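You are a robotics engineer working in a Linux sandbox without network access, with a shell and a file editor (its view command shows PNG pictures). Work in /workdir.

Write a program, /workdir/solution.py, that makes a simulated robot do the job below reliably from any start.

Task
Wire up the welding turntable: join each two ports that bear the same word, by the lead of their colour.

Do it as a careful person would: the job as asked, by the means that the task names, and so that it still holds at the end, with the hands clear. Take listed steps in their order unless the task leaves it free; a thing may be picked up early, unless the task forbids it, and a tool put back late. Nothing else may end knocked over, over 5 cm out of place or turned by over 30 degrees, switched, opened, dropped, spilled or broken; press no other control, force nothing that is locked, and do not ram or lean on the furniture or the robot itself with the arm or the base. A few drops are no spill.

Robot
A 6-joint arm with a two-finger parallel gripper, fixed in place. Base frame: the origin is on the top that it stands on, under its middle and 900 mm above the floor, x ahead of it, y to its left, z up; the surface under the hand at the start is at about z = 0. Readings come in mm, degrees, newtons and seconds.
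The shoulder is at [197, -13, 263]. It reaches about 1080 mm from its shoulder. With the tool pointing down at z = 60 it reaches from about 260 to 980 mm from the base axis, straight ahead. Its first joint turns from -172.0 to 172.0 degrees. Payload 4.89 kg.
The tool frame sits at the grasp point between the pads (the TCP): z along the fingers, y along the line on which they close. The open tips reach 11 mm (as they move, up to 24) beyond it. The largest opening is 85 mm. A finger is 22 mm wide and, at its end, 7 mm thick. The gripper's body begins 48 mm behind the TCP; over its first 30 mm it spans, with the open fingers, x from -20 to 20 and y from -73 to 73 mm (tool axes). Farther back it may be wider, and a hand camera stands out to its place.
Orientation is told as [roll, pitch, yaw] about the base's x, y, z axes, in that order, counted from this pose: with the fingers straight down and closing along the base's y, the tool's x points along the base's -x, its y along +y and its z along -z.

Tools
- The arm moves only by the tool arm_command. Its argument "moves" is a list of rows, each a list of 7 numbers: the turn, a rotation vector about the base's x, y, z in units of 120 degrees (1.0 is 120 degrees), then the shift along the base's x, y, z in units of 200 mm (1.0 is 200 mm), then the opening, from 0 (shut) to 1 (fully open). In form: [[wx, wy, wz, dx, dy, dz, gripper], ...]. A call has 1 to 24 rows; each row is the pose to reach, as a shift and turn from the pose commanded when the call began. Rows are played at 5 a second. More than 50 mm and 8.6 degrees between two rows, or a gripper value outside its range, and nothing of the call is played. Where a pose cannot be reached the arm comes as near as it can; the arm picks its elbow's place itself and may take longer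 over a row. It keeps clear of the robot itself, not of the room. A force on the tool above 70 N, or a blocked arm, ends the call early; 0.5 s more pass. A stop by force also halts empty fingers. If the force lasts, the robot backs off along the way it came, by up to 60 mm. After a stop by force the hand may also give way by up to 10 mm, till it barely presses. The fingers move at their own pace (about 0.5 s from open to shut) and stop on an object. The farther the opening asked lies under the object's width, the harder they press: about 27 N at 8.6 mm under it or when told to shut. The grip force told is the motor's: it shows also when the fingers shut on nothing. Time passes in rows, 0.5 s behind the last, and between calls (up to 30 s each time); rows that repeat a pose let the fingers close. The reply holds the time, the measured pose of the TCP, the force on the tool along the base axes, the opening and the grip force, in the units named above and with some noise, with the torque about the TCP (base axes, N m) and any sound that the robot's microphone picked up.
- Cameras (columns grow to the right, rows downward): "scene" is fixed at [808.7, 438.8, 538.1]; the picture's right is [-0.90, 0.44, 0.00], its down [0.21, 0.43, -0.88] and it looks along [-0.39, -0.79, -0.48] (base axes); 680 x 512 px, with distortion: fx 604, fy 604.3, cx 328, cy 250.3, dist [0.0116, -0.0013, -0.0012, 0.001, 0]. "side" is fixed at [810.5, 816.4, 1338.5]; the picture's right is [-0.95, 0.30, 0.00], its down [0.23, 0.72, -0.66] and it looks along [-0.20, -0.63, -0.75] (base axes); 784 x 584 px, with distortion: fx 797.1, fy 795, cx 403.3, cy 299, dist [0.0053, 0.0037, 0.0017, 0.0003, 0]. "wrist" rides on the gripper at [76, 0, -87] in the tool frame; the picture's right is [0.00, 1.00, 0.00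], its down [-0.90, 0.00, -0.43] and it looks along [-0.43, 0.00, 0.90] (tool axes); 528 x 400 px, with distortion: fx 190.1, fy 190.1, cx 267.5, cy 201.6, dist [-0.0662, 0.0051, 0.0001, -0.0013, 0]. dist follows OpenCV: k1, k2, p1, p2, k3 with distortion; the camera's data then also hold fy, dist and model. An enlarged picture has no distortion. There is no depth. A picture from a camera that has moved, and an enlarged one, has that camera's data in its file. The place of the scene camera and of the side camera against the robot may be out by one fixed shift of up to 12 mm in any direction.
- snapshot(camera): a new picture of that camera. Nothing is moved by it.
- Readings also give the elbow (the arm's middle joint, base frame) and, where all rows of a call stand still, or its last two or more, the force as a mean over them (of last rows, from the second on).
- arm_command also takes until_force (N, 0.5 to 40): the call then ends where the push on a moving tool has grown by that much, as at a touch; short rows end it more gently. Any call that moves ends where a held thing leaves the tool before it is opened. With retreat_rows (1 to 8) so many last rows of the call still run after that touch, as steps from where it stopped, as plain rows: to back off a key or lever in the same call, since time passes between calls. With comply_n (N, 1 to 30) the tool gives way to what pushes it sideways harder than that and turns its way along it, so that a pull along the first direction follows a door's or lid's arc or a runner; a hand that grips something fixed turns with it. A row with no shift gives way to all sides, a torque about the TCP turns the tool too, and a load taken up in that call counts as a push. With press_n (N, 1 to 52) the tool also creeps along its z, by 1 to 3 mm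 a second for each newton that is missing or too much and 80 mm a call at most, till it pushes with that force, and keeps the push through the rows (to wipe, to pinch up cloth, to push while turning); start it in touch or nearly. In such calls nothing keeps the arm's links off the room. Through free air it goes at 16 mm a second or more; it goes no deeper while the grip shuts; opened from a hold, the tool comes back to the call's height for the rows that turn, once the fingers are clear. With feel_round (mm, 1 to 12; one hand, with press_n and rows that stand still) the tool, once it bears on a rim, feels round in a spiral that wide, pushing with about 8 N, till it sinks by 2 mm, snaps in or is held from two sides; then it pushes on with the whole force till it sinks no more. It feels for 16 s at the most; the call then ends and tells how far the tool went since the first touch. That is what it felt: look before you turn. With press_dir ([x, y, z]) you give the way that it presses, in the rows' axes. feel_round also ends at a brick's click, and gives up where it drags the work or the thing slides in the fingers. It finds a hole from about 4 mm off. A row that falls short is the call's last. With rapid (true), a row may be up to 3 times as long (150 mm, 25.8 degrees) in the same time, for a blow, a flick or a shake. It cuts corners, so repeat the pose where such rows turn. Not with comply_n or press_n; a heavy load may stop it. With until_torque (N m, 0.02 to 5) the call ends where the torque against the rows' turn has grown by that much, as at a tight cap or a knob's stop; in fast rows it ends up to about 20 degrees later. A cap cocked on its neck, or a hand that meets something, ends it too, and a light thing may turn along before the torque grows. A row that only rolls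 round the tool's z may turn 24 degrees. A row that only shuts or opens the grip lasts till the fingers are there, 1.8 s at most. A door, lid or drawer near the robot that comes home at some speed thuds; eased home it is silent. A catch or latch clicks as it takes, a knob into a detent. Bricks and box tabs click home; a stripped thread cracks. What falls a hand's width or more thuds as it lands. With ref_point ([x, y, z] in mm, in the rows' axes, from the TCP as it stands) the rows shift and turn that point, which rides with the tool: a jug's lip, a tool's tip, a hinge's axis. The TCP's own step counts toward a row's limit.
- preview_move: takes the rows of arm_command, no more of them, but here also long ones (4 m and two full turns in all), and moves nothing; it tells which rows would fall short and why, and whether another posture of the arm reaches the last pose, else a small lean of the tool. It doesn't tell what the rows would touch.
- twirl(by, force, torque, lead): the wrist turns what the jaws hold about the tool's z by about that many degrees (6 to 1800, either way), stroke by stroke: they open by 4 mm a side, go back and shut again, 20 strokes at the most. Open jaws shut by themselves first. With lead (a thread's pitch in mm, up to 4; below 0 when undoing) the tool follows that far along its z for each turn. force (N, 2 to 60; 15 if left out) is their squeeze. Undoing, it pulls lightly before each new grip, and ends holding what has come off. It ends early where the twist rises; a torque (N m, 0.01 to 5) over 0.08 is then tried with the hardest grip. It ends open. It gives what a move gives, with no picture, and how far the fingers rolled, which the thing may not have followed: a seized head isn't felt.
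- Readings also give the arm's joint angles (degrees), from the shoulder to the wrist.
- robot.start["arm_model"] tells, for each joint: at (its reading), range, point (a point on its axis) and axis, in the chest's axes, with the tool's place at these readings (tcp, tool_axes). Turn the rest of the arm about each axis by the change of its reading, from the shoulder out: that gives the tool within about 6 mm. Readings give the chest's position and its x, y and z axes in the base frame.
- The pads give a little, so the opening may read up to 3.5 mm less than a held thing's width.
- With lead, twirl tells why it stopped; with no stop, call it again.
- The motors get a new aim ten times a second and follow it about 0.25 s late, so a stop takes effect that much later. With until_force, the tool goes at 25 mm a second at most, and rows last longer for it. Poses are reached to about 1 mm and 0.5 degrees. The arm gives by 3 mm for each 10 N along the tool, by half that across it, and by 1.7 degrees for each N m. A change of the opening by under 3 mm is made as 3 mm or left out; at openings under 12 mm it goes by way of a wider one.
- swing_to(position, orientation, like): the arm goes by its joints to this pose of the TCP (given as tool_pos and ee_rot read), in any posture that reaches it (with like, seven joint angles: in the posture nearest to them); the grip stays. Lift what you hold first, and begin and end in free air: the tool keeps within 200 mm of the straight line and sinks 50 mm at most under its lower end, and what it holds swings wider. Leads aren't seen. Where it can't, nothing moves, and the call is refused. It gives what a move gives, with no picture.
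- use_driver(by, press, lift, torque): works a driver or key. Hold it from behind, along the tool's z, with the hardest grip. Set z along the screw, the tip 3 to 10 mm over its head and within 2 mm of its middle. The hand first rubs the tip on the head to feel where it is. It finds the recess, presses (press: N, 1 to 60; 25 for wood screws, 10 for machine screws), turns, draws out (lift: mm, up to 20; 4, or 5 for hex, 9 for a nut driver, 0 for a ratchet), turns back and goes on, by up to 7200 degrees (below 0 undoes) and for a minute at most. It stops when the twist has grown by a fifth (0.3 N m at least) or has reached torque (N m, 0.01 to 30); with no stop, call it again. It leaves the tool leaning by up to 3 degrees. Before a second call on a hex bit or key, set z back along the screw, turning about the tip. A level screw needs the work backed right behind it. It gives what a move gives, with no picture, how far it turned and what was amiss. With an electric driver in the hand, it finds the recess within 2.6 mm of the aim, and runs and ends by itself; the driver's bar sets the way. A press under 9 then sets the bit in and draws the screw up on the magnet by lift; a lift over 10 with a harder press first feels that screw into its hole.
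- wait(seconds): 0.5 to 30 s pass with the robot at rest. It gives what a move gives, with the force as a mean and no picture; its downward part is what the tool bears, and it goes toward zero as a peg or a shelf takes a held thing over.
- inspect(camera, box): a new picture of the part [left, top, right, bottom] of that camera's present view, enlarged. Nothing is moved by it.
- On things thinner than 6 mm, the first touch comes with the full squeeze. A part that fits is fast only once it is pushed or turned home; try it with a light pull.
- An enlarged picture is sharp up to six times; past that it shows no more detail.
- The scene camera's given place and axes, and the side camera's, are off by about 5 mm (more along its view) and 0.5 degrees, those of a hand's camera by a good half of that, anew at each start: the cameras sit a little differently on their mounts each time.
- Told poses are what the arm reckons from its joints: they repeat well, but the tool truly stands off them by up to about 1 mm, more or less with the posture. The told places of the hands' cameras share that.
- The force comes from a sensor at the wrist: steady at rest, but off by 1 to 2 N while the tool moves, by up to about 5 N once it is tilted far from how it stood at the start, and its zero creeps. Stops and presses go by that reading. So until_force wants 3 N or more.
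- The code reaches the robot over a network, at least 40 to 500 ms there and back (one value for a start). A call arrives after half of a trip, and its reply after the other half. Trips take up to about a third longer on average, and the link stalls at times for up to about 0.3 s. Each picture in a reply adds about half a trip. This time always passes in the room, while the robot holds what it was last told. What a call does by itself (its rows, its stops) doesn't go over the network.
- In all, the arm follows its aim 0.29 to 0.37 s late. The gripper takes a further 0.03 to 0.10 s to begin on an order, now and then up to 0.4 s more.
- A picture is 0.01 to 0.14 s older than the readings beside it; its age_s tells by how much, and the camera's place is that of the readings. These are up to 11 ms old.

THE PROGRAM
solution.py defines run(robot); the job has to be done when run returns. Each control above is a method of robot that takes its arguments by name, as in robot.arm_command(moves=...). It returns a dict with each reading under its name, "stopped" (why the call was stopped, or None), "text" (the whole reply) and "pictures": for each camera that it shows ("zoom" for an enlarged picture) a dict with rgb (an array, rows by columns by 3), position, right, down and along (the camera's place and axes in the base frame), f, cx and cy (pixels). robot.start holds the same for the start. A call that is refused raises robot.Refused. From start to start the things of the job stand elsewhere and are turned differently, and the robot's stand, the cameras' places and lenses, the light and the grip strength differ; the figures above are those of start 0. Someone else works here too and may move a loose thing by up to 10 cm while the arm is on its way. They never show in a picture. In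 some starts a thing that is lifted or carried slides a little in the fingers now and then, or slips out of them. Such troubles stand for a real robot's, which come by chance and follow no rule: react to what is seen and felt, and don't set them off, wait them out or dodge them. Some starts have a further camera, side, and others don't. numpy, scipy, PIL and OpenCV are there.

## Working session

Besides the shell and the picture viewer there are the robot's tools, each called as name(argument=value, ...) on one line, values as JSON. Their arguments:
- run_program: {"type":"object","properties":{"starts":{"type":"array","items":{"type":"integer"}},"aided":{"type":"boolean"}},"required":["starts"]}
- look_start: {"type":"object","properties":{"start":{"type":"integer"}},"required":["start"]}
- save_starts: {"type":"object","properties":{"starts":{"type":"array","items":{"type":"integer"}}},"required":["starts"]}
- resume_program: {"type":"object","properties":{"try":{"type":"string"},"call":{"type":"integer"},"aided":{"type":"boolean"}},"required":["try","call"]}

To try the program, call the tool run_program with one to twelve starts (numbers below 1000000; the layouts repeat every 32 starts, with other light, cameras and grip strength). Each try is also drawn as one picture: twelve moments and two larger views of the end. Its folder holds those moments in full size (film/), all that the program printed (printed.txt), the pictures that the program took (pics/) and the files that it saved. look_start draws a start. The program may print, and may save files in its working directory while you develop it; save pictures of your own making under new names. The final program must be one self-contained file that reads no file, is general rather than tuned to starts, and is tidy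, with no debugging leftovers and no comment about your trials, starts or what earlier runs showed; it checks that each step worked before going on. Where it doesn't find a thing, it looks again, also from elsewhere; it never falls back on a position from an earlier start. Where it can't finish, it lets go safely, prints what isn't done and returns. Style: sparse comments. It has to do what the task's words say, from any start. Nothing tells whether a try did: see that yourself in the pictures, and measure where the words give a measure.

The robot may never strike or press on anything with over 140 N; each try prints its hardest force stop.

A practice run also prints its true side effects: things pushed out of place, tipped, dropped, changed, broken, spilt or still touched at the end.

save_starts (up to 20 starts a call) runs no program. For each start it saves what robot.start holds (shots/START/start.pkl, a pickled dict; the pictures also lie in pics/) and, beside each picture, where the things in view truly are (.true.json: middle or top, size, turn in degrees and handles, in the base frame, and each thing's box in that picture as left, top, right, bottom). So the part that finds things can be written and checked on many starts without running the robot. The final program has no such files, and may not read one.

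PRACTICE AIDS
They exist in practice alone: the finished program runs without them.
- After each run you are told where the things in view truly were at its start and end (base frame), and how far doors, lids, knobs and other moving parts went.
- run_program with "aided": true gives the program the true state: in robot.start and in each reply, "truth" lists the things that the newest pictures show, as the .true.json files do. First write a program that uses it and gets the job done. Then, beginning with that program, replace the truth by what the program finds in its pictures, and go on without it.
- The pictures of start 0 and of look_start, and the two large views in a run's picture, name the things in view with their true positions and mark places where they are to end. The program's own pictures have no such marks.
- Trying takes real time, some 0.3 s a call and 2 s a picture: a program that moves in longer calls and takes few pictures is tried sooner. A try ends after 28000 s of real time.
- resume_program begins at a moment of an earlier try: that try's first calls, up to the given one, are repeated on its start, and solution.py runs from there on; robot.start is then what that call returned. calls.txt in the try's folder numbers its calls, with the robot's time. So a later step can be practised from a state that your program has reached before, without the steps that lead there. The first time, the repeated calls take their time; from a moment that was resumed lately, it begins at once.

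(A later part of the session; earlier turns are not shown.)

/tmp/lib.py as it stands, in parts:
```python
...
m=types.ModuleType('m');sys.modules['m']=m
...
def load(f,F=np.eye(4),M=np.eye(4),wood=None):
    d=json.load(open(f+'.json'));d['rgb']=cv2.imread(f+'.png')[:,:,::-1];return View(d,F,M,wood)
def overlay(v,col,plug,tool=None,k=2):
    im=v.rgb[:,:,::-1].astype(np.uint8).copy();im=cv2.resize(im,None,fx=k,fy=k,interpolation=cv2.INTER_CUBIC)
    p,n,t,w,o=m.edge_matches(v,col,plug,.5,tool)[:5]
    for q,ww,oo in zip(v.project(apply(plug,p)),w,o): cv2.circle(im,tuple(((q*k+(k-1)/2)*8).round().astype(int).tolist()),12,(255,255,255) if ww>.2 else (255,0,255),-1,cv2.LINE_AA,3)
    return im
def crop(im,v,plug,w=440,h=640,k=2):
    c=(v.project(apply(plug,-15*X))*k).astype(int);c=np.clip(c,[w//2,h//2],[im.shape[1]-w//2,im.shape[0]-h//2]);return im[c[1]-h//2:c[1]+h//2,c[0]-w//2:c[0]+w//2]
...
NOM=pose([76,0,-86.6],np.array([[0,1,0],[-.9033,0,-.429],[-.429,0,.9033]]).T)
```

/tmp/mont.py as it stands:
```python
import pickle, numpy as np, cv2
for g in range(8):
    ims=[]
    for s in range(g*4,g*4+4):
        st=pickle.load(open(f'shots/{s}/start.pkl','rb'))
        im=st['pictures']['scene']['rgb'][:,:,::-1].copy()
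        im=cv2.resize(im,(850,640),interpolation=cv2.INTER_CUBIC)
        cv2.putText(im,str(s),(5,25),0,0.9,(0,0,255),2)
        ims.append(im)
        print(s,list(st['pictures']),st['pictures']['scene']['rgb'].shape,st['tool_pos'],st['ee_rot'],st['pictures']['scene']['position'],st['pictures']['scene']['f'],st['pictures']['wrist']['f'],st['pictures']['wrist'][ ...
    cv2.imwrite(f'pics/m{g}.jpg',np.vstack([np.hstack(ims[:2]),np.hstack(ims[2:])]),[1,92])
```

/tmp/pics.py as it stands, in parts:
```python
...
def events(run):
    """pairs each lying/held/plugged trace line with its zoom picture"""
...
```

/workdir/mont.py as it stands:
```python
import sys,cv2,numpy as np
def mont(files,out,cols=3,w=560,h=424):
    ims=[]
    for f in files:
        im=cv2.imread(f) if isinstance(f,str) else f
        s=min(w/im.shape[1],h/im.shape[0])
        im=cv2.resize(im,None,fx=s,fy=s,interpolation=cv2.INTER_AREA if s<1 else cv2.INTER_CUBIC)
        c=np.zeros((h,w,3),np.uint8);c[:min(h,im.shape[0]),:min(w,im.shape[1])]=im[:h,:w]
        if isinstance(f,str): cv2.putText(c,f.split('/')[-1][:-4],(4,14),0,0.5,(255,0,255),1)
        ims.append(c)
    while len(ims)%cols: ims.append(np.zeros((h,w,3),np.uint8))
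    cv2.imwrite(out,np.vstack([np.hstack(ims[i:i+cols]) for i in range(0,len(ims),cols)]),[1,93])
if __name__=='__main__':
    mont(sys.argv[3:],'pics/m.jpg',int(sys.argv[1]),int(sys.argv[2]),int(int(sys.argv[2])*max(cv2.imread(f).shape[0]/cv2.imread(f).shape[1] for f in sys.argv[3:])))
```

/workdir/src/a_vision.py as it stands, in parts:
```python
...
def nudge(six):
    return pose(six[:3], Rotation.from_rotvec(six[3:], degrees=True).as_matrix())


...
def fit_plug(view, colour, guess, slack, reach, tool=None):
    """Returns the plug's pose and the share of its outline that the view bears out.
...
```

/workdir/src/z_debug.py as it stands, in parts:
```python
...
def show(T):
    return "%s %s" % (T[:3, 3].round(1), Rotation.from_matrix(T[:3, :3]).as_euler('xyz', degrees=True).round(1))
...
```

```bash
cd /workdir && cat src/b_survey.py src/c_arm.py src/d_bench.py
```

```text
# What lies on the bench

MAP_CORNER = np.array([-120, -520])
MAP_SIZE = (520, 1000)
GRID = np.dstack([*(np.indices(MAP_SIZE) + MAP_CORNER[:, None, None]), np.full(MAP_SIZE, FLAT)])
BOX_HEIGHT = 114.0
CLUTTER_HEIGHT = 120.0


def plug_pattern():
    """Points of a plug seen from above, with the weights of its colour and of black there."""
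    body = range(-2, -31, -4)
    parts = ((body, (-5.5, 0, 5.5), 1.0, 0), (body, (-11, 11), -0.7, 0),
             ((3, 6), (-5.5, 5.5), -0.3, 0), ((-36, -39), (-7, 7), -0.2, 0),
             ((-37, -39.5), (0,), -0.1, 0.25), ((-46, -49, -52), (0,), 0.25, 0),
             ((15, 20, 25), (0,), -0.15, 0))
    rows = [(x, y, 0, own / len(xs) / len(ys), black / len(xs) / len(ys))
            for xs, ys, own, black in parts for x in xs for y in ys]
    return np.array(rows)[:, :3], np.array(rows)[:, 3:]


PLUG_PATTERN = plug_pattern()


def shades(rgb, wood, colour):
    """How much of the colour, and how much black, there is."""
    own = np.clip(tint(rgb, wood, colour) / 0.7, 0, 1)
    black = np.clip(1.6 - 4 * rgb.max(-1) / wood.max(), 0, 1)
    return np.stack([own, black], -1).astype(np.float32)


def cells(points):
    index = np.clip(np.round(points[..., :2] - MAP_CORNER), 0, np.subtract(MAP_SIZE, 1))
    return index[..., 0].astype(int), index[..., 1].astype(int)


def spot_plugs(chart, allowed):
    """Scores and poses of what looks like a plug in a map of shades."""
    core = cv2.GaussianBlur(chart[..., 0], (0, 0), 4.5) * allowed
    points, weights = PLUG_PATTERN
    angles = np.arange(-180, 180, 4)
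    spun = np.array([(points + BODY / 2 * X) @ turn("z", angle).T for angle in angles])
    found = []
    while core.max() > 0.55 and len(found) < 6:
        peak = np.unravel_index(core.argmax(), MAP_SIZE)
        middles = GRID[peak] + lattice(range(-8, 9), range(-8, 9), [0])
        scores = (chart[cells(middles[:, None, None] + spun)] * weights).sum((2, 3))
        place, angle = np.unravel_index(scores.argmax(), scores.shape)
        axes = turn("z", angles[angle])
        found.append((scores.max(), pose(middles[place] + axes @ X * BODY / 2, axes)))
        cv2.circle(core, (int(peak[1]), int(peak[0])), 22, 0, -1)
    return found


def middle_of(plug):
    return apply(plug, -BODY / 2 * X)


def at_port(port, gap=0.0, droop=0.0):
    return pose(port, turn("z", 180) @ turn("y", -droop)) @ pose(-gap * X)


def drooping(colour, port, gap):
    """A plug that is left less than half way in sags."""
    return at_port(port, gap, np.interp(gap / PIN[colour], (0.45, 0.65, 1), (0, 10, 20)))


class Survey:
    """The plugs in and out of their ports, and the heights of what the hand must not meet."""

    def __init__(self, views, ports):
        self.views, self.ports, self.wood = views, ports, views[0].wood
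        pixels = [view.project(GRID) for view in views]
        self.charts = [(view, view.sample(p), view.inside(p)) for view, p in zip(views, pixels)]
        self.gaps = {(colour, end): self.gap(colour, port)
                     for colour in COLOURS for end, port in enumerate(ports[colour])}
        self.edge, self.fixed = self.fixed_things()
        self.loose = {colour: self.loose_plugs(colour) for colour in COLOURS}

    def nearest_view(self, point):
        return min(self.views, key=lambda view: abs(view.eye[1] - point[1]))

    def free_ends(self, colour):
        return [end for end in (0, 1) if self.gaps[colour, end] is None]

    def gap(self, colour, port):
        """How far a plug in this port stands off the panel, or None where there is none."""
        points, weights = (part[PLUG_PATTERN[0][:, 0] < -8] for part in PLUG_PATTERN)
        line = np.arange(-TAIL - 4.2, -NECK + 4.6, 0.5)
        collar = np.where((line > -TAIL) & (line < -NECK), 1, -1) / len(line)
        points = np.r_[points, np.outer(line, X)] + Z
        weights = np.r_[weights, np.outer(collar, (0, 1))]
        gaps = np.arange(-2, PIN[colour], 0.25)
        places = np.array([apply(drooping(colour, port, gap), points) for gap in gaps])
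        views = [view for view in self.views if view.inside(view.project(places)).all()]
        seen = [shades(view.sample(view.project(places)), self.wood, colour)
                for view in views or [self.nearest_view(port)]]
        scores = (np.mean(seen, 0) * weights).sum((1, 2))
        trace("   gap", colour, port[1].round(), scores.max().round(2), gaps[scores.argmax()], 0) if scores.max() > 0.4 else None  # DEBUG
        return gaps[scores.argmax()] if scores.max() > 0.8 else None

    def fixed_things(self):
        x, y = GRID[..., 0], GRID[..., 1]
        strange = np.ones(MAP_SIZE, bool)
        for view, rgb, inside in self.charts:
            rgb = cv2.blur(rgb, (3, 3))
            odd = (np.hypot(*chroma(rgb, self.wood)) > 0.27) | (rgb[..., 1] < 0.3 * self.wood[1])
            strange &= odd | ~inside
            if view is self.nearest_view(Z):
                light = np.median(rgb[:, np.abs(y[0]) < 200, 0], 1)
                edge = x[np.argmax((light - np.roll(light, -5)) * (np.abs(x[:, 0] - 250) < 90)), 0] + 5
        clutter = strange & (x > 0) & (x < edge - 3)
        clutter = cv2.morphologyEx(clutter.astype(np.uint8), cv2.MORPH_OPEN, disc(15))
        heights = CLUTTER_HEIGHT * cv2.dilate(clutter, disc(5))
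        heights[x[:, 0] > edge - 20] = heights[x[:, 0] == edge - 20]
        row = [port[1] for pair in self.ports.values() for port in pair]
        along = (y > min(row) - 44) & (y < max(row) + 44)
        heights[along & (x < 19)] = 6
        heights[(along | (y > 0)) & (x < 2.5)] = BOX_HEIGHT
        for (colour, end), gap in self.gaps.items():
            if gap is not None:
                aside = np.abs(y - self.ports[colour][end][1])
                heights[(aside < 10) & (x >= 2.5) & (x < gap + TAIL + 10)] = PORT_HEIGHT + 10
        return edge, heights

    def loose_plugs(self, colour):
        """From left to right."""
        plugged = [at_port(self.ports[colour][end], self.gaps[colour, end])
                   for end in (0, 1) if self.gaps[colour, end] is not None]
        found = []
        allowed = (GRID[..., 0] > 4) & (self.fixed < CLUTTER_HEIGHT)
        for view, rgb, inside in self.charts:
            taken = [view.on_plane(view.project(middle_of(p)), 2, FLAT)[0] for p in plugged]
            for score, plug in spot_plugs(shades(rgb, self.wood, colour), allowed & inside):
                middle = middle_of(plug)
                aside = abs(view.eye[1] - middle[1]) - abs(self.nearest_view(middle).eye[1] - middle[1])
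                if score > 0.8 and aside < 50 and all(norm(middle - t) > 18 for t in taken):
                    found.append((score - aside / 300, plug))
        plugs = []
        for score, plug in sorted(found, key=lambda f: -f[0]):
            if all(norm(middle_of(plug) - middle_of(other)) > 25 for other in plugs):
                plugs.append(plug)
                trace("   loose", colour, round(score, 2), middle_of(plug)[:2].round(), round(heading(plug)))  # DEBUG
        return sorted(plugs[:2 - len(plugged)], key=lambda plug: plug[1, 3])

    def heights(self, but=None):
        """With the loose plugs, other than the given one."""
        heights = self.fixed.copy()
        for colour, plugs in self.loose.items():
            shape = np.r_[lattice(np.arange(-NECK, 0, 0.7), np.arange(-8, 8, 0.7), [0]),
                          lattice(np.arange(0, PIN[colour], 0.7), np.arange(-4, 4, 0.7), [0])]
            for plug in plugs:
                if plug is not but:
                    index = cells(apply(plug, shape))
                    heights[index] = np.maximum(heights[index], 2 * FLAT)
        return heights

    def crowding(self, points, own):
        """For each point, whether the views agree that another lead runs there."""
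        shown = np.zeros((len(self.views), len(COLOURS), *points.shape[:-1]), bool)
        unseen = []
        for view, colours in zip(self.views, shown):
            pixels = view.project(points)
            rgb, inside = view.sample(pixels), view.inside(pixels)
            colours[:] = [(tint(rgb, view.wood, colour) > 0.35) & inside for colour in COLOURS]
            unseen.append(~inside | colours[COLOURS.index(own)])
        others = np.delete(shown, COLOURS.index(own), 1)
        return ((others | np.array(unseen)[:, None]).all(0) & others.any(0)).any(0)

    def cord_poses(self, colour):
        """Places and directions along a lead, where it runs straight and uncovered."""
        nearest = np.argmin([np.abs(view.eye[1] - GRID[..., 1]) for view, _, _ in self.charts], 0)
        own = np.choose(nearest, [(tint(rgb, self.wood, colour) > 0.5) & inside
                                  for _, rgb, inside in self.charts])
        points = GRID[own & (self.fixed < PORT_HEIGHT) & (GRID[..., 0] < self.edge - 10)]
        poses = []
        for point in points[::5]:
            near = points[norm(points - point, axis=1) < 14]
            middle = near.mean(0)
            if 90 < len(near) < 240 and all(norm(middle - p[:3, 3]) > 12 for p in poses):
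                _, spread, (along, *_) = np.linalg.svd(near - middle, full_matrices=False)
                if spread[0] > 3 * spread[1]:
                    poses.append(pose(middle, np.array([along, np.cross(Z, along), Z]).T))
        return poses

    def cord_end(self, colour, end):
        """Where the cord leads toward a plug that is not seen."""
        port = self.ports[colour][1 - end]
        known = self.loose[colour][0][:3, 3] if self.loose[colour] else port
        spot = max((p[:3, 3] for p in self.cord_poses(colour)), key=lambda p: norm(p - known), default=port)
        return pose(spot, turn("z", 90 if end else -90)) @ pose(TAIL * X)
# The arm

DOWN = np.diag([1.0, -1.0, -1.0])
TIP = 24.0
TRAVEL_HEIGHT = 175.0


def hand(azimuth, lean=0.0, roll=0.0):
    """Tool axes with the camera on the side of azimuth and the top leaning that way."""
    return turn("z", azimuth) @ turn("y", lean) @ turn("x", roll) @ DOWN


def azimuth_and_tilt(tool):
    quaternion = Rotation.from_matrix(tool[:3, :3] @ DOWN).as_quat()
    azimuth = 2 * np.degrees(np.arctan2(quaternion[2], quaternion[3]))
    tilt = Rotation.from_matrix(turn("z", -azimuth) @ tool[:3, :3] @ DOWN)
    return azimuth, tilt.as_rotvec(degrees=True)


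def raised(tool, height):
    return shifted(tool, Z * max(0.0, height - tool[2, 3]))


class Arm:
    """Moves the tool through poses of the bench frame."""

    def __init__(self, robot):
        self.robot, self.reply, self.frame = robot, robot.start, np.eye(4)
        self.aim = self.tool
        self.opening = min(85.0, self.width)
        model = robot.start["arm_model"]
        points = np.array(model["point"], float) + robot.start["chest position"]
        axes = np.array(model["axis"], float)
        wrist = points[6] + axes[6] * (axes[6] @ (points[5] - points[6]))
        self.shoulder = points[0]
        self.hand_length = norm(np.add(model["tcp"], robot.start["chest position"]) - wrist)
        self.side_step = (wrist - points[0]) @ axes[1]
        self.wrist_link = norm(wrist - points[5])

    @property
    def tool(self):
        axes = turn("xyz", self.reply["ee_rot"]) @ np.diag([-1.0, 1.0, -1.0])
        return inv(self.frame) @ pose(self.reply["tool_pos"], axes)

    @property
    def force(self):
        return self.frame[:3, :3].T @ np.array(self.reply["ft_force"], float)

    @property
    def torque(self):
        return self.frame[:3, :3].T @ np.array(self.reply["torque"], float)

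    @property
    def width(self):
        return self.reply["gripper_width"]

    def set_frame(self, frame):
        self.aim = inv(frame) @ self.frame @ self.aim
        self.frame = frame

    def posture(self, tool):
        """The first and the last joint's angle, and how far the elbow has to span."""
        tool = self.frame @ tool
        wrist = tool[:3, 3] - self.hand_length * tool[:3, 2] - self.shoulder
        slew = np.arctan2(wrist[1], wrist[0]) - np.arcsin(min(1, self.side_step / norm(wrist[:2])))
        across = np.array([-np.sin(slew), np.cos(slew), 0])
        link = unit(np.cross(tool[:3, 2], across))
        roll = np.arctan2(link @ tool[:3, 1], -link @ tool[:3, 0])
        span = norm(wrist - self.side_step * across - self.wrist_link * link)
        return np.degrees(slew), np.degrees(roll), span

    def reaches(self, tool):
        _, roll, span = self.posture(tool)
        return abs(roll) < 168 and 150 < span < 800

    def swing(self, start, end):
        """The turn about the vertical that keeps the last joint within its range."""
        short = wrap(azimuth_and_tilt(end)[0] - azimuth_and_tilt(start)[0])
        slew, roll, _ = np.subtract(self.posture(end), self.posture(start))
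        return short + 360 * round((slew - roll - short) / 360)

    def route(self, start, end, pace):
        (azimuth, tilt), (_, last_tilt) = azimuth_and_tilt(start), azimuth_and_tilt(end)
        swing, shift = self.swing(start, end), end[:3, 3] - start[:3, 3]
        angle = abs(swing) + 1.6 * norm(last_tilt - tilt)
        count = int(np.ceil(max(1, norm(shift) / pace, angle / min(8, pace / 3 + 1))))
        return [pose(start[:3, 3] + share * shift, turn("z", azimuth + share * swing)
                     @ nudge([0, 0, 0, *(tilt + share * (last_tilt - tilt))])[:3, :3] @ DOWN)
                for share in np.arange(1, count + 1) / count]

    def row(self, target):
        axes = self.frame[:3, :3]
        spin = Rotation.from_matrix(target[:3, :3] @ self.aim[:3, :3].T).as_rotvec(degrees=True)
        return [*(axes @ spin / 120).tolist(),
                *(axes @ (target[:3, 3] - self.aim[:3, 3]) / 200).tolist(), self.opening / 85]

    def move(self, *targets, pace=45, rest=0, **options):
        """Returns whether the tool got through without a stop."""
        path = [self.aim]
        for target in targets:
            path += self.route(path[-1], target, pace)
        path = path[1:] + [path[-1]] * rest
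        for first in range(0, len(path), 20):
            batch = path[first:first + 20]
            self.reply = self.robot.arm_command(moves=[self.row(p) for p in batch], **options)
            self.aim = batch[-1]
            trace_move(self, options)  # DEBUG
            strayed = norm(self.tool[:3, 3] - self.aim[:3, 3]) > 5 + 0.4 * norm(self.force)
            if self.reply["stopped"] or "out of reach" in self.reply["text"] or strayed:
                self.aim = self.tool
                return False
        if rest and norm(self.force) < 2.5:
            self.aim = shifted(self.aim, 0.25 * (self.tool - self.aim)[:3, 3])
        return True

    def grip(self, opening):
        self.opening = float(opening)
        self.move(rest=3)

    def travel(self, target):
        """Goes up, across (if need be by the middle of the bench) and gently down."""
        over = raised(target, TRAVEL_HEIGHT)
        if self.aim[2, 3] < TRAVEL_HEIGHT - 1:
            self.move(raised(self.aim, TRAVEL_HEIGHT), pace=25)
        if not self.move(over, rest=1):
            hub = (200, 0, TRAVEL_HEIGHT)
            self.move(pose(hub, self.aim[:3, :3]), pose(hub, over[:3, :3]))
            if not self.move(over, rest=1):
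                return False
        return target[2, 3] >= TRAVEL_HEIGHT or self.move(target, rest=1, until_force=10)
# Finding the ports

class Unfinished(Exception):
    """The job cannot go on."""


class Bench:
    """The arm with its hand camera, and the ports that it has found."""

    def __init__(self, robot):
        self.robot, self.arm = robot, Arm(robot)
        self.mount, self.wood, self.ports = np.eye(4), None, None
        self.camera = inv(self.arm.tool) @ View(robot.start["pictures"]["wrist"]).told

    def look(self, camera="wrist"):
        picture = self.robot.snapshot(camera=camera)["pictures"][camera]
        mount = self.mount if camera == "wrist" else np.eye(4)
        return View(picture, self.arm.frame, mount, self.wood if camera == "wrist" else None)

    def zoom(self, points):
        """An enlarged picture from the hand that holds these points."""
        lens = View(self.robot.start["pictures"]["wrist"], wood=WOOD)
        lens.told = self.arm.tool @ self.camera
        lens.place(np.eye(4), self.mount)
        pixels, size = lens.project(points), np.array(lens.rgb.shape[1::-1])
        half = np.clip(np.ptp(pixels, axis=0) / 2, size / 12, size / 2)
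        middle = np.clip((pixels.min(0) + pixels.max(0)) / 2, half, size - half)
        box = np.r_[middle - half, middle + half].round().astype(int).tolist()
        picture = self.robot.inspect(camera="wrist", box=box)["pictures"]["zoom"]
        return View(picture, self.arm.frame, self.mount, self.wood)

    def viewpoint(self, eye, azimuth, lean=0.0):
        axes = hand(azimuth, lean)
        return pose(eye - axes @ self.camera[:3, 3], axes)

    def circle_to(self, target):
        """Goes round the robot's own foot, high above the bench."""
        arm = self.arm
        height = max(arm.aim[2, 3], target[2, 3], 330)
        ends = [(arm.frame @ p)[:3, 3] - arm.shoulder for p in (arm.aim, target)]
        bearings = [np.degrees(np.arctan2(end[1], end[0])) for end in ends]
        stops = [raised(arm.aim, height)]
        axes = [p[:3, :3] for p in arm.route(arm.aim, target, 45)]
        for share in (0.25, 0.5, 0.75):
            radius = np.interp(share, (0, 1), [norm(end[:2]) for end in ends])
            place = arm.shoulder + turn("z", np.interp(share, (0, 1), bearings)) @ X * radius
            stop = pose([*apply(inv(arm.frame), place)[:2], height], axes[int(share * len(axes))])
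            stops.append(stop)
        return arm.move(*stops, raised(target, height), target, rest=1)

    def views_of_the_room(self):
        pictures = self.robot.start["pictures"]
        fixed = [camera for camera in ("scene", "side") if camera in pictures]
        for camera in (*fixed, "wrist"):
            yield View(pictures[camera])
        for bearing, side in product((0, -35, 35, -70, 70), (110, -110)):
            eye = turn("z", bearing) @ (520, 0, 440)
            self.circle_to(self.viewpoint(eye, bearing + side, 20))
            for camera in (*fixed, "wrist"):
                yield self.look(camera)

    def find_ports(self):
        arm = self.arm
        for view in self.views_of_the_room():
            frame = panel_frame(view)
            if frame is not None:
                arm.set_frame(frame)
                if self.centre_on_panel() and self.measure_ports():
                    return
                arm.set_frame(np.eye(4))
        raise Unfinished("the ports were not found")

    def centre_on_panel(self):
        for _ in range(3):
            self.circle_to(self.viewpoint((250, 0, 290), 0, 25))
            change = panel_frame(self.look())
            trace("centre", None if change is None else (change[:2, 3].round(1), round(heading(change), 1)))  # DEBUG
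            if change is None:
                return False
            self.arm.set_frame(self.arm.frame @ change)
            if norm(change[:3, 3]) < 70:
                return True
        return False

    def measure_ports(self):
        """Views from both sides of the hand also show how its camera is mounted."""
        views, cameras = [], []
        for shift in (0, 35):
            for x, y, z, azimuth, lean in ((170, -150, 160, 0, 35), (170, 0, 160, 0, 35),
                                           (170, 160, 160, 0, 35), (150, 150, 210, 80, 0),
                                           (130, 130, 210, 180, -35), (130, -130, 210, 180, -35)):
                self.arm.travel(self.viewpoint((x + shift, y, z + shift), azimuth, lean))
                views.append(self.look())
                cameras.append(inv(self.arm.frame @ self.arm.tool) @ views[-1].told)
            self.camera = mean_pose(cameras)
            trace("camera", show(self.camera), np.std(cameras, 0)[:3, 3].round(2))  # DEBUG
            fit = fit_ports(views, self.arm.frame)
            if fit is not None:
                frame, self.mount, self.ports = fit
                self.arm.set_frame(frame)
                top = lattice(range(40, 200, 4), range(-200, 200, 4), [0])
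                self.wood = np.median(views[-1].sample(views[-1].project(top)[None])[0], 0)
                return True
        return False
```

```bash
cd /workdir && cat src/e_grasp.py src/z_debug.py; cat sb.sh tr.sh build.py; cat /tmp/pics.py /tmp/lib.py; ls runs
```

```text
# Choosing a grasp

OVER_LEADS = 7.0
SWEEP = 13.0


def hand_hull(opening):
    """Points on the outside of the gripper and its camera, in the tool frame."""
    gap = opening / 2
    outline = np.array([(11, gap, TIP), (11, gap + 7, TIP), (11, gap + 7, 18.1), (8, gap + 14, 18),
                        (8, gap + 14, -6), (14, gap + 33, -18), (14, gap + 33, -34),
                        (14, 66, -65), (14, 66, -85)])
    side = np.concatenate([np.linspace(a, b, 4) for a, b in zip(outline, outline[1:])])
    fingers = [side * (x, y, 1) for x in (-1, 0, 1) for y in (-1, 1)]
    palm = lattice((-19.5, 19.5), (-30, -15, 0, 15, 30), (-28, -48, -68))
    wrist = [turn("z", angle) @ (38, 0, -88) for angle in range(0, 360, 30)]
    camera = lattice((-55, 62, 99), (-17, 0, 17), (-84, -128))
    return np.concatenate([*fingers, palm, wrist, camera])


def is_clear(heights, points):
    tops = heights[cells(points)]
    return not ((tops > 0) & (points[:, 2] < tops)).any()


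def grip_pose(cable_side, lean, back, depth):
    """The tool in the plug's frame, leaning over the cord, its tips that deep past the axis."""
    axes = hand(180, lean) if cable_side else hand(0, -lean)
    return pose(np.array([-back, 0, -depth]) - TIP * axes[:, 2], axes)


def levelled(plug):
    """The same place and axis, with the plug's y level."""
    across = unit(np.cross(Z, plug[:3, 0]))
    return pose(plug[:3, 3], np.array([plug[:3, 0], across, np.cross(plug[:3, 0], across)]).T)


def room_at_panel(held):
    """How far the hand stays off the panel with the plug home."""
    hull = apply(at_port(PORT_HEIGHT * Z) @ inv(held), hand_hull(2 * FLAT))
    return hull[hull[:, 2] < BOX_HEIGHT, 0].min()


def can_fit(arm, held, port):
    return room_at_panel(held) > 1.5 and arm.reaches(at_port(port, -3) @ inv(held))


def can_insert(arm, tool, held, port, end):
    """The hand fits and reaches there, and turns the way that does not wind up the cord."""
    sense = 1 if end else -1
    natural = sense * ((sense * (180 - heading(tool @ held)) + 70) % 360 - 70)
    return can_fit(arm, held, port) and abs(arm.swing(tool, at_port(port) @ inv(held)) - natural) < 90


@dataclass
class Grasp:
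    """With a sweep, the fingers first push the plug that far clear of a lead beside it."""
    tool: np.ndarray
    held: np.ndarray
    opening: float
    inserts: bool
    cost: float
    sweep: float = 0.0


def across(tool):
    return unit(tool[:3, 1] * (1, 1, 0))


def lowest(tool, opening):
    return apply(tool, hand_hull(opening))[:, 2].min()


def crowding_cost(survey, colour, tool, opening, sweep=0.0):
    """Grows with the leads in the air that the fingers go down through and sweep."""
    patch = lattice(np.linspace(-12, 12, 7), np.linspace(-1, 1, 19) * (opening / 2 + 8), [TIP])
    columns = apply(tool, patch) * (1, 1, 0) + np.outer((3, 15, 30), Z)[:, None]
    low, *high = survey.crowding(columns, colour).mean(1)
    if sweep:
        low = survey.crowding(columns[:1] + sweep * across(tool), colour).mean() + low / 10
    return (10 if lowest(tool, opening) > OVER_LEADS - 1 else 60) * low + 15 * max(high)


def grasps(arm, survey, heights, colour, plug, end):
    """The ways to take this plug, best first."""
    plug, found = levelled(plug), []
    port = survey.ports[colour][end]
    leans = ((8, 18, 0.0), (0, 21, 0.3), (21, 14.5, 0.2), (26, 14.5, 0.7), (0, 15, 0.0),
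             (0, 7, 0.8), (0, 27, 0.8), (-15, 15, 0.5))
    for opening, floor, price in ((29, 0.8, 0.0), (23, 0.5, 0.4), (20, 0.3, 1.2), (23, 6.2, 2.0)):
        hull = hand_hull(opening)
        for cable_side, (lean, back, extra), roll in product(
                (True, False), leans, (0, -7, 7, -12, 12, -16, 16, -20, 20)):
            rolled = plug @ nudge([0, 0, 0, roll, 0, 0])
            room = lowest(rolled @ grip_pose(cable_side, lean, back, 0), opening) - floor
            depth = min(6.0, room / np.cos(np.radians(roll)))
            grip = grip_pose(cable_side, lean, back, depth)
            tool = rolled @ grip
            if depth < 0.8 or not is_clear(heights, apply(tool, hull)) or not arm.reaches(tool):
                continue
            inserts = depth > 1.5 and back < 25 and can_insert(arm, tool, inv(grip), port, end)
            cost = price + extra + abs(roll) / 25 + max(0, 3 - depth) / 2 + 3 * (not inserts)
            for sweep in (0, -SWEEP, SWEEP) if floor == 0.5 and roll == 0 else (0,):
                if is_clear(heights, apply(tool, hull) + sweep * across(tool)):
                    more = crowding_cost(survey, colour, tool, opening, sweep) + 0.5 * bool(sweep)
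                    found.append(Grasp(tool, inv(grip), opening, inserts, cost + more, sweep))
    return sorted(found, key=lambda grasp: grasp.cost)


def cord_grasps(arm, survey, colour, plug):
    """The ways to take this plug by its collar or by the cord in line with it, best first."""
    plug, heights, hull = levelled(plug), survey.heights(plug), hand_hull(17)
    found = []
    for cord in (plug @ pose(-(NECK + 13) * X), *survey.cord_poses(colour)):
        offset = inv(plug) @ cord
        astray = abs(offset[0, 3] + TAIL) / 25 + abs(offset[1, 3]) / 12 + 2 * abs(offset[1, 0])
        ways = []
        for side, lean, roll in product((0, 180), (0, -20, 20), (0, -8, 8)):
            axes = hand(heading(cord) + side, lean, roll)
            tool = pose(cord[:3, 3] * (1, 1, 0) - TIP * axes[:, 2], axes)
            tool = shifted(tool, Z * (0.6 - lowest(tool, 17)))
            if astray < 15 and arm.reaches(tool) and is_clear(heights, apply(tool, hull)):
                cost = astray + crowding_cost(survey, colour, tool, 17) + abs(roll) / 8 + abs(lean) / 20
                ways.append(Grasp(tool, inv(tool) @ plug, 17, False, cost))
        found += sorted(ways, key=lambda grasp: grasp.cost)[:1]
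    return sorted(found, key=lambda grasp: grasp.cost)
import pickle as _pickle, time as _time
_T0 = _time.time()
_STD = ('time_s','tool_pos','ee_rot','ft_force','torque','gripper_width','gripper_force','joint angles','elbow','chest position','chest axes',"joints allow a turn about the tool's z of", "mean force")
_LOG = []
def trace(*a):
    _LOG.append(" ".join(str(x) for x in a))
    open("trace.txt", "a").write(_LOG[-1] + "\n")
def trace_move(arm, options):
    r = arm.reply
    extra = [x[:110] for x in r['text'].split('\n') if x.split(':')[0] not in _STD]
    az, tilt = azimuth_and_tilt(arm.aim)
    trace("   t%.0f" % r['time_s'], arm.aim[:3, 3].round(1), "az%.0f" % wrap(az), tilt[:2].round(), "err", (arm.tool - arm.aim)[:3, 3].round(1), "F", arm.force.round(1), "T", arm.torque.round(2), "w", arm.width, "j7 %.0f" % r['joint angles'][-1], options or "", extra or "")
def dump(name, thing):
    _pickle.dump(thing, open(name + ".pkl", "wb"))
def show(T):
    return "%s %s" % (T[:3, 3].round(1), Rotation.from_matrix(T[:3, :3]).as_euler('xyz', degrees=True).round(1))
np.set_printoptions(suppress=True, linewidth=200)
#!/bin/bash
# sb.sh run start : blocks (== ...) that did not end in a clean snap
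python3 - "$@" <<'P'
import sys,re
t=open('/workdir/runs/%s_start%s/trace.txt'%(sys.argv[1],sys.argv[2])).read()
for k,b in enumerate(t.split('\n== ')[1:]):
    L=b.split('\n');main=[l for l in L[1:] if not re.match(r'   (t\d|gap|loose|option|fits)',l) and l]
    stops=[l for l in L if re.match(r'   t\d',l) and "['" in l and 'heard: snap' not in l]
    clean=sum(l.startswith('pushed') for l in main)==1 and 'True' in main[-1] and not stops and not any(l.startswith('blocked') for l in main)
    if clean: print(k,L[0],'ok');continue
    print(k,'==',L[0])
    for l in L[1:]:
        if l in main: print('     ',re.sub(r' guess.*','',l)[:110])
        elif l in stops: print('     ',re.sub(r' (err|T) \[[^]]*\]| j7 \S+| \{.*\}','',l.strip())[:190])
P
#!/bin/bash
# tr.sh run start [pattern]
f=$(ls -d /workdir/runs/$1_start$2)/trace.txt
if [ -z "$3" ]; then grep -vE "^   (t[0-9]|gap|loose|option)" $f | cut -c1-170; else grep -E "$3" $f | cut -c1-200; fi
import sys,glob,re
final='final' in sys.argv
extra=[a for a in sys.argv[1:] if a.endswith('.py')]
parts=[f for f in sorted(glob.glob('src/*.py')) if not (final and 'debug' in f)]+extra
text='\n\n\n'.join(open(f).read().strip('\n') for f in parts)+'\n'
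if final: text=''.join(l for l in text.splitlines(True) if not l.rstrip().endswith('# DEBUG'))
open('solution.py','w').write(text)
compile(text,'solution.py','exec');print(len(text.splitlines()),'lines')
exec(open('/tmp/lib.py').read())
def events(run):
    """pairs each lying/held/plugged trace line with its zoom picture"""
    F,M,P,wood=calib(run)
    fs=[f[:-4] for f in sorted(glob.glob(run+'/pics/*zoom.png'))]
    close=[];surveys=[]
    for f in fs:
        d=json.load(open(f+'.json'));z=apply(inv(F),d['position'])[2]
        (surveys if z>335 else close).append(f)
    out=[];k=0;c=None;G=None
    for l in open(run+'/trace.txt').read().split('\n'):
        w=l.split(' ')[0]
        if w=='==': c=l.split()[2]
        if w=='grasp':
            n=[float(x) for x in re.findall(r'-?\d+\.?\d*',l)];G=pose(n[:3],turn('xyz',n[3:6]))
            y=G[:3,1]*np.sign(G[1,1]);ro=np.degrees(np.arctan2(y[2],y[1]));G=inv(pose(axes=turn('x',ro)))@G
        if w in('lying','held','plugged'):
            out.append((w,l.split()[1] if w=='plugged' else c,close[k],l,G));k+=1
    if k<len(close): out.append(('held',c,close[k],'crash',G))
    return F,M,P,wood,out,[surveys[i:i+3] for i in range(0,len(surveys),3)]
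import sys,types,os,json,pickle,glob,time,re
os.chdir('/workdir');sys.path.insert(0,'/workdir')
m=types.ModuleType('m');sys.modules['m']=m
exec('\n'.join(open(f).read() for f in sorted(glob.glob('src/*.py'))),m.__dict__)
m.trace=print
globals().update({k:v for k,v in m.__dict__.items() if not k.startswith('__')})
from mont import mont
def load(f,F=np.eye(4),M=np.eye(4),wood=None):
    d=json.load(open(f+'.json'));d['rgb']=cv2.imread(f+'.png')[:,:,::-1];return View(d,F,M,wood)
def overlay(v,col,plug,tool=None,k=2):
    im=v.rgb[:,:,::-1].astype(np.uint8).copy();im=cv2.resize(im,None,fx=k,fy=k,interpolation=cv2.INTER_CUBIC)
    p,n,t,w,o=m.edge_matches(v,col,plug,.5,tool)[:5]
    for q,ww,oo in zip(v.project(apply(plug,p)),w,o): cv2.circle(im,tuple(((q*k+(k-1)/2)*8).round().astype(int).tolist()),12,(255,255,255) if ww>.2 else (255,0,255),-1,cv2.LINE_AA,3)
    return im
def crop(im,v,plug,w=440,h=640,k=2):
    c=(v.project(apply(plug,-15*X))*k).astype(int);c=np.clip(c,[w//2,h//2],[im.shape[1]-w//2,im.shape[0]-h//2]);return im[c[1]-h//2:c[1]+h//2,c[0]-w//2:c[0]+w//2]
def calib(run):
    fs=sorted(glob.glob(run+'/pics/*_wrist.png'))
    F=panel_frame(load(run+'/pics/000_scene'));F=F@panel_frame(load(fs[1][:-4],F))
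    F,M,P=fit_ports([load(f[:-4]) for f in fs[2:8]],F)
    v=load(fs[7][:-4],F,M);top=lattice(range(40,200,4),range(-200,200,4),[0])
    st=load(run+'/pics/000_wrist');s=int(run.split('start')[-1])
    return F,M,P,np.median(v.sample(v.project(top)[None])[0],0)
NOM=pose([76,0,-86.6],np.array([[0,1,0],[-.9033,0,-.429],[-.429,0,.9033]]).T)
003_start0
004_start0
005_start0
006_start0
007_start15
007_start30
007_start5
008_start37
009_start17
009_start5
010_start0
010_start17
010_start5
010_start8
011_start0
011_start13
011_start15
011_start28
011_start3
011_start9
012_start15
012_start18
013_start1
013_start10
013_start11
013_start18
013_start19
013_start2
013_start22
013_start24
013_start25
013_start27
013_start4
013_start7
```

```bash
cd /workdir && sed -i "s|and 'heard: snap' not in l\]|and 'heard: snap' not in l and not re.search(r\"\\\\['[^']*stops so far[^']*'\\\\]\",l)]|" sb.sh && cat sb.sh | sed -n 8,9p; ./sb.sh 013 19 | cut -c1-220 | head -60; tail -22 runs/013_start27/trace.txt | cut -c1-200
```

```text
    stops=[l for l in L if re.match(r'   t\d',l) and "['" in l and 'heard: snap' not in l and not re.search(r"\['[^']*stops so far[^']*'\]",l)]
    clean=sum(l.startswith('pushed') for l in main)==1 and 'True' in main[-1] and not stops and not any(l.startswith('blocked') for l in main)
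0 take yellow 0 ok
1 == roll [ 21.4 141.    7.4] [  0.   0. 112.] 0 10
      t144 [ 23.2 127.   32.4] az0 [ 0. 10.] F [0.5 0.  0.6] w 0.0 ['stopped in row 5: the force on the tool changed by as much as was asked; the commanded pose now lies on the ro']
      t146 [ 59.  126.9  35.5] az0 [-0. 10.] F [ 0.4  0.2 -0.2] w 0.0  ['stops so far: 1, the hardest at 70 N', 'stopped in row 6: the force on the tool passed its limit at 70 N (the readings are 
2 == roll [ 23.5 138.    7.4] [  0.   0. 120.] 0 10
      t182 [ 27.2 125.   32.4] az0 [ 0. 10.] F [ 0.6 -0.1  1. ] w 0.0 ['stops so far: 1, the hardest at 70 N', 'stopped in row 5: the force on the tool changed by as much as was asked; the command
3 == tug yellow 1 [58.4 89.7 26.5] [-172.    0.  120.] 1.1
      put down [150.   67.9  19.5] [ 0.  0. 90.]
4 take yellow 1 ok
5 take red 0 ok
6 take red 1 ok
7 take green 1 ok
8 take green 0 ok
9 take blue 1 ok
10 take blue 0 ok
   gap red -72.0 1.46 -0.5 0
   gap yellow -24.0 1.37 -0.25 0
   loose yellow 1.26 [  89. -267.] -108
   loose green 1.48 [137. 194.] 88
   loose green 0.91 [ 132. -165.] -96
   loose blue 1.47 [185. 249.] 88
   loose blue 1.46 [ 204. -110.] -84
   option yellow 0 5.2 (np.float64(3.2), True)
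   option green 0 38.9 None
   option green 1 25.8 (np.float64(0.4), True)
   option blue 0 37.9 (np.float64(0.0), True)
   option blue 1 31.6 (np.float64(0.0), True)
== take yellow 0
   t333 [  92.1 -257.5  175. ] az72 [ 0. 26.] err [0.3 0.6 0.3] F [-0.4 -1.3  0. ] T [ 0.21 -0.04  0.  ] w 20.4 j7 23  
   t337 [  92.1 -257.5  101.7] az72 [ 0. 26.] err [-0.3 -0.  -0.2] F [-0.3 -1.6  0.9] T [ 0.26 -0.04  0.02] w 20.4 j7 22 {'until_force': 10} 
   fits [0.5  0.79]
lying [  85.7 -280.9    7.3] [  26.2    0.1 -110.3] 0.79 guess [  84.3 -281.3    7.4] [   0.    0. -108.]
grasp [-23.1   8.6  17.4] [-152.2   18.8 -170.4] 23 True 2.0 0
   t339 [  93.7 -259.2  101.8] az70 [ 0. 21.] err [-0.3 -0.8 -0.3] F [-0.4 -0.6  0.7] T [ 0.13 -0.03  0.01] w 23.2 j7 25 {'until_force': 10} 
   t343 [  93.7 -259.2   26.8] az70 [ 0. 21.] err [-0.1 -0.3  0.7] F [-0.5 -0.8  0.8] T [ 0.16 -0.09  0.03] w 23.2 j7 25 {'until_force': 6} 
   t344 [  93.7 -259.3   27. ] az70 [ 0. 21.] err [-0.1 -0.2  0.5] F [-0.5 -0.8  0.5] T [ 0.14 -0.07  0.03] w 16.0 j7 25  
   t348 [  93.7 -259.3   97.5] az70 [ 0. 21.] err [-0.1 -0.  -0.1] F [ 0.1 -0.8 -0.3] T [ 0.12 -0.02 -0.03] w 16.0 j7 25 {'until_force': 6} 
```

```bash
cd /workdir && cat > /tmp/c27.py <<'E'
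exec(open('/tmp/pics.py').read())
run='runs/013_start27'
F,M,P,wood,ev,sv=events(run)
w,c,f,l,G=ev[-1]
print(w,c,f,l,show(G))
v=load(f,F,M,wood)
tool=inv(F)@v.told@inv(NOM)
held=inv(G)
ims=[]
for roll in (0,15,-15,22.5):
    g=tool@held@nudge([0,0,0,roll,0,0])
    for reach in (1.5,4):
        try:
            p,s=fit_plug(v,c,g,(4,1,2,8,6,1.5),reach,tool)
            print(roll,reach,round(s,2),show(inv(tool@held)@p))
            if reach==4: ims.append(crop(overlay(v,c,p,tool),v,p))
        except Exception as e: print(roll,reach,'crash')
cv2.imwrite('pics/m.jpg',np.hstack(ims))
E
python3 /tmp/c27.py
```

```text
held yellow runs/013_start27/pics/200_zoom crash [-23.1   0.   19.4] [180.  21. 180.]
0 1.5 0.33 [-0.6 -0.1  0.2] [-1.8  0.1 -0.3]
0 4 0.54 [-0.  -0.  -0.2] [-17.8   0.   -0.2]
15 1.5 0.66 [ 0.4 -0.1 -0.4] [26.4 -0.1 -0.3]
15 4 0.66 [ 0.4 -0.1 -0.4] [26.4 -0.1 -0.3]
-15 1.5 0.66 [ 0.4 -0.1 -0.4] [-18.5  -0.1  -0.3]
-15 4 0.66 [ 0.4 -0.1 -0.4] [-18.5  -0.1  -0.3]
22.5 1.5 0.66 [ 0.4 -0.1 -0.4] [26.5 -0.1 -0.3]
22.5 4 0.66 [ 0.4 -0.1 -0.4] [26.5 -0.1 -0.3]
```

View /workdir/pics/m.jpg

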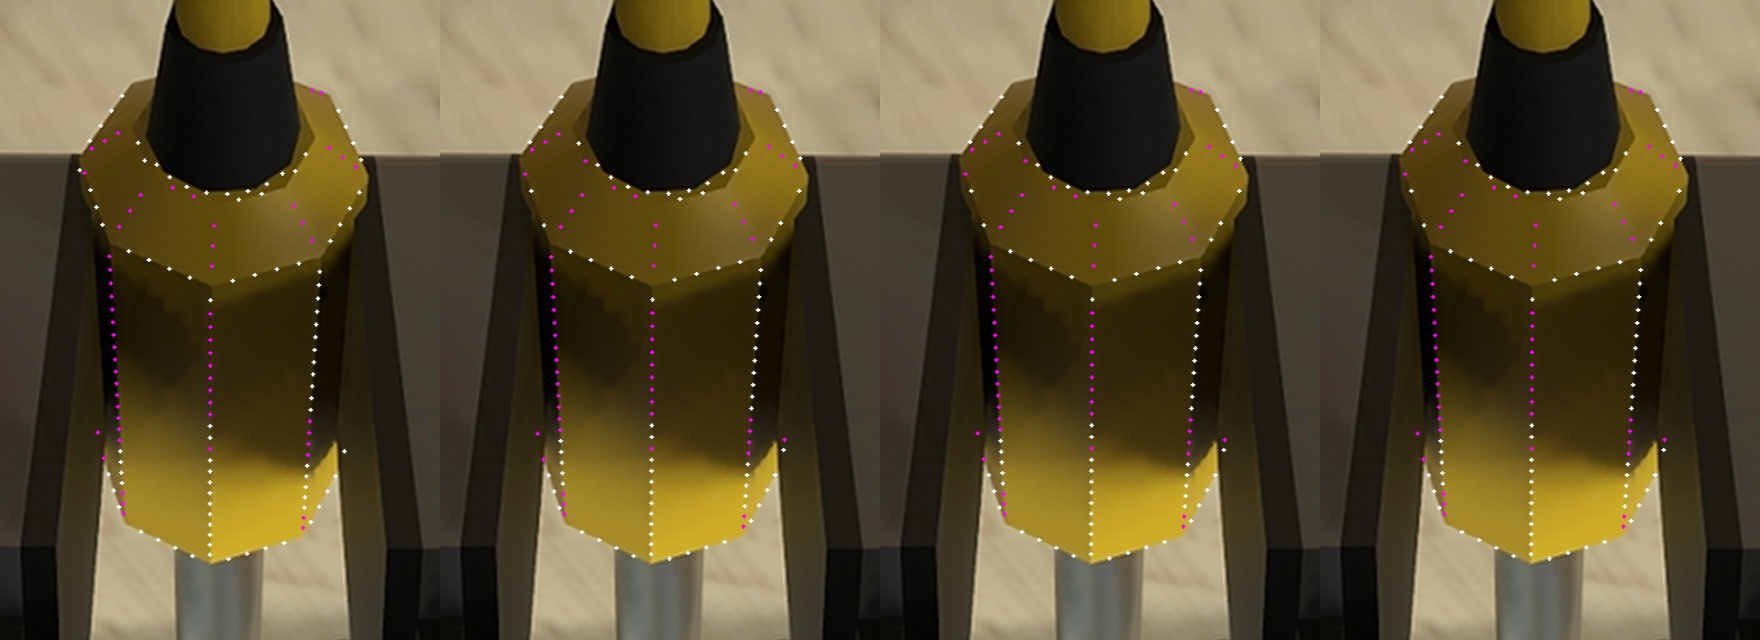

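```bash
cd /workdir && awk '/^== roll/{c++} c>=1' runs/013_start19/trace.txt | grep -vE "^   (gap|option)" | head -32 | cut -c1-230; grep -n "70 N" runs/013_start19/calls.txt | head -3 | cut -c1-600; grep -h "== roll" runs/01*/trace.txt | wc -l; grep -c "== roll" runs/01*/trace.txt | grep -v ":0"; grep -c "== tug" runs/01*/trace.txt | grep -v ":0"
```

```text
== roll [ 21.4 141.    7.4] [  0.   0. 112.] 0 10
   t134 [ 53.8 139.6 194.7] az36 [-0.  8.] err [-0.5  0.  -0.1] F [-0.1  0.2  0.1] T [-0.01  0.02  0.01] w 0.0 j7 67  
   t136 [ 23.2 127.  175. ] az0 [ 0. 10.] err [ 0.1 -0.3 -0.2] F [ 0.5 -0.2  0.1] T [0.03 0.1  0.  ] w 0.0 j7 100  
   t142 [ 23.2 127.   46.4] az0 [ 0. 10.] err [-0.3  0.3  0.3] F [0.3 0.5 0.4] T [-0.07  0.07  0.02] w 0.0 j7 100 {'until_force': 10} 
   t144 [ 23.2 127.   32.4] az0 [ 0. 10.] err [-0.2 -0.1  7.8] F [0.5 0.  0.6] T [-0.07  0.08  0.02] w 0.0 j7 100 {'until_force': 4} ['stopped in row 5: the force on the tool changed by as much as was asked; the commanded pose now
   t145 [ 23.  126.9  38.7] az0 [-0. 10.] err [-0.   0.1  1.4] F [-0.   0.5  3.3] T [-0.02  0.07  0.01] w 0.0 j7 100  
   t146 [ 59.  126.9  35.5] az0 [-0. 10.] err [-20.6  -0.1   3.7] F [ 0.4  0.2 -0.2] T [-0.03  0.09  0.01] w 0.0 j7 102  ['stops so far: 1, the hardest at 70 N', 'stopped in row 6: the force on the tool passed its limit at 70 N (t
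   t148 [ 38.4 126.8  79.2] az0 [ 0. 10.] err [-0.   0.1 -0.4] F [ 0.3  0.4 -0.4] T [-0.07  0.07  0.  ] w 0.0 j7 102  ['stops so far: 1, the hardest at 70 N']
   t150 [ 38.4 126.8 175. ] az0 [ 0. 10.] err [-0.1  0.1  0.4] F [ 0.2  0.4 -0.3] T [-0.07  0.08 -0.01] w 0.0 j7 102  ['stops so far: 1, the hardest at 70 N']
   t154 [148.7 177.4 253.8] az144 [-0.  2.] err [-0.2  0.1 -0. ] F [-0.2  0.1  0.4] T [-0.03 -0.03 -0.01] w 0.0 j7 -30  ['stops so far: 1, the hardest at 70 N']
   t156 [176.3 190.  273.5] az-180 [0. 0.] err [-0.4  0.1 -0.3] F [-0.3  0.2  0.2] T [-0.06 -0.04  0.  ] w 0.0 j7 -61  ['stops so far: 1, the hardest at 70 N']
   t159 [176.3   0.  273.5] az-180 [0. 0.] err [-0.1 -0.7 -0.1] F [-0.5  0.3  0.1] T [-0.05 -0.05 -0.01] w 0.0 j7 -71  ['stops so far: 1, the hardest at 70 N']
   t161 [ 176.3 -230.   273.5] az-180 [0. 0.] err [-0.2 -0.1 -0.4] F [-0.1  0.3  0.2] T [-0.03  0.01  0.  ] w 0.0 j7 -76  ['stops so far: 1, the hardest at 70 N']
   loose red 1.46 [ 128. -309.] -80
   loose red 1.3 [94. 52.] 92
   loose yellow 1.37 [ 31. 125.] 120
   loose green 1.44 [109. 258.] 88
   loose green 1.21 [ 120. -102.] -88
   loose blue 1.44 [ 212. -128.] -84
   loose blue 1.39 [198. 231.] 92
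== roll [ 23.5 138.    7.4] [  0.   0. 120.] 0 10
   t173 [ 57.   54.  194.7] az36 [-0.  8.] err [-0.1 -0.1  0.4] F [0.4 0.  0. ] T [ 0.01  0.09 -0.01] w 0.0 j7 65  ['stops so far: 1, the hardest at 70 N']
   t175 [ 27.2 125.  175. ] az0 [ 0. 10.] err [ 0.  -0.2  0.8] F [0.5 0.2 0.1] T [-0.04  0.1   0.  ] w 0.0 j7 101  ['stops so far: 1, the hardest at 70 N']
   t181 [ 27.2 125.   46.4] az0 [ 0. 10.] err [ 0.1 -0.3 -0.2] F [0.3 0.2 0.3] T [-0.04  0.07  0.01] w 0.0 j7 101 {'until_force': 10} ['stops so far: 1, the hardest at 70 N']
   t182 [ 27.2 125.   32.4] az0 [ 0. 10.] err [-0.1 -0.1  7.8] F [ 0.6 -0.1  1. ] T [-0.04  0.08  0.02] w 0.0 j7 101 {'until_force': 4} ['stops so far: 1, the hardest at 70 N', 'stopped in row 5: the force on the tool changed by a
   t183 [ 27.1 124.9  38.7] az-0 [-0. 10.] err [0.  0.  1.5] F [0.2 1.1 3.5] T [-0.08  0.09  0.01] w 0.0 j7 101  ['stops so far: 1, the hardest at 70 N']
   t186 [ 63.1 124.9  35.5] az-0 [-0. 10.] err [-0.   0.1  2. ] F [-0.8  2.2  6.6] T [-0.09  0.1   0.  ] w 0.0 j7 106  ['stops so far: 1, the hardest at 70 N']
   t188 [ 63.1 124.9  75.5] az-0 [-0. 10.] err [-0.   0.1 -0.1] F [ 0.3  0.4 -0.3] T [-0.07  0.09 -0.02] w 0.0 j7 106  ['stops so far: 1, the hardest at 70 N']
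   t189 [ 63.1 124.9 175. ] az-0 [-0. 10.] err [-0.1  0.6 -0.2] F [ 0.6 -0.1 -0.3] T [-0.01  0.12 -0.03] w 0.0 j7 106  ['stops so far: 1, the hardest at 70 N']
   t194 [153.7 177.  253.8] az144 [-0.  2.] err [-0.5  0.2 -0. ] F [-0.2  0.1  0.5] T [-0.02 -0.03  0.  ] w 0.0 j7 -29  ['stops so far: 1, the hardest at 70 N']
   t196 [176.3 190.  273.5] az-180 [0. 0.] err [-0.3  0.1 -0.6] F [-0.2 -0.4  0.3] T [ 0.04 -0.01 -0.01] w 0.0 j7 -60  ['stops so far: 1, the hardest at 70 N']
   t198 [176.3   0.  273.5] az-180 [0. 0.] err [ 0.2 -0.3  0.5] F [0.2 0.4 0.2] T [-0.06  0.05  0.  ] w 0.0 j7 -70  ['stops so far: 1, the hardest at 70 N']
10
runs/012_start15/trace.txt:5
runs/012_start18/trace.txt:2
runs/013_start18/trace.txt:1
runs/013_start19/trace.txt:2
runs/011_start15/trace.txt:1
runs/011_start9/trace.txt:6
runs/013_start10/trace.txt:1
runs/013_start18/trace.txt:1
runs/013_start19/trace.txt:1
runs/013_start24/trace.txt:1
runs/013_start27/trace.txt:1
```

```bash
cd /workdir && python3 /tmp/chart.py 013:19:1,2,3 >/dev/null 2>&1; cat /tmp/chart.py
```

```text
exec(open('/tmp/pics.py').read())
def chart(F,M,wood,fs):
    vs=[load(f,F,M,wood) for f in fs]
    near=np.argmin([np.abs(v.eye[1]-GRID[...,1]) for v in vs],0)
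    im=np.zeros((*MAP_SIZE,3))
    for k,v in enumerate(vs): im[near==k]=v.sample(v.project(GRID))[near==k]
    return np.ascontiguousarray(im[90:430,90:930,::-1].astype(np.uint8))
if __name__=='__main__':
    ims=[]
    for a in sys.argv[1:]:
        r,s,ks=a.split(':');F,M,P,wood,E,S=events('runs/%s_start%s'%(r,s))
        for k in ks.split(','):
            n='/tmp/c%s_%s.png'%(s,k);cv2.imwrite(n,chart(F,M,wood,S[int(k)]));ims.append(n)
    os.system('python3 mont.py 2 800 '+' '.join(ims))
```

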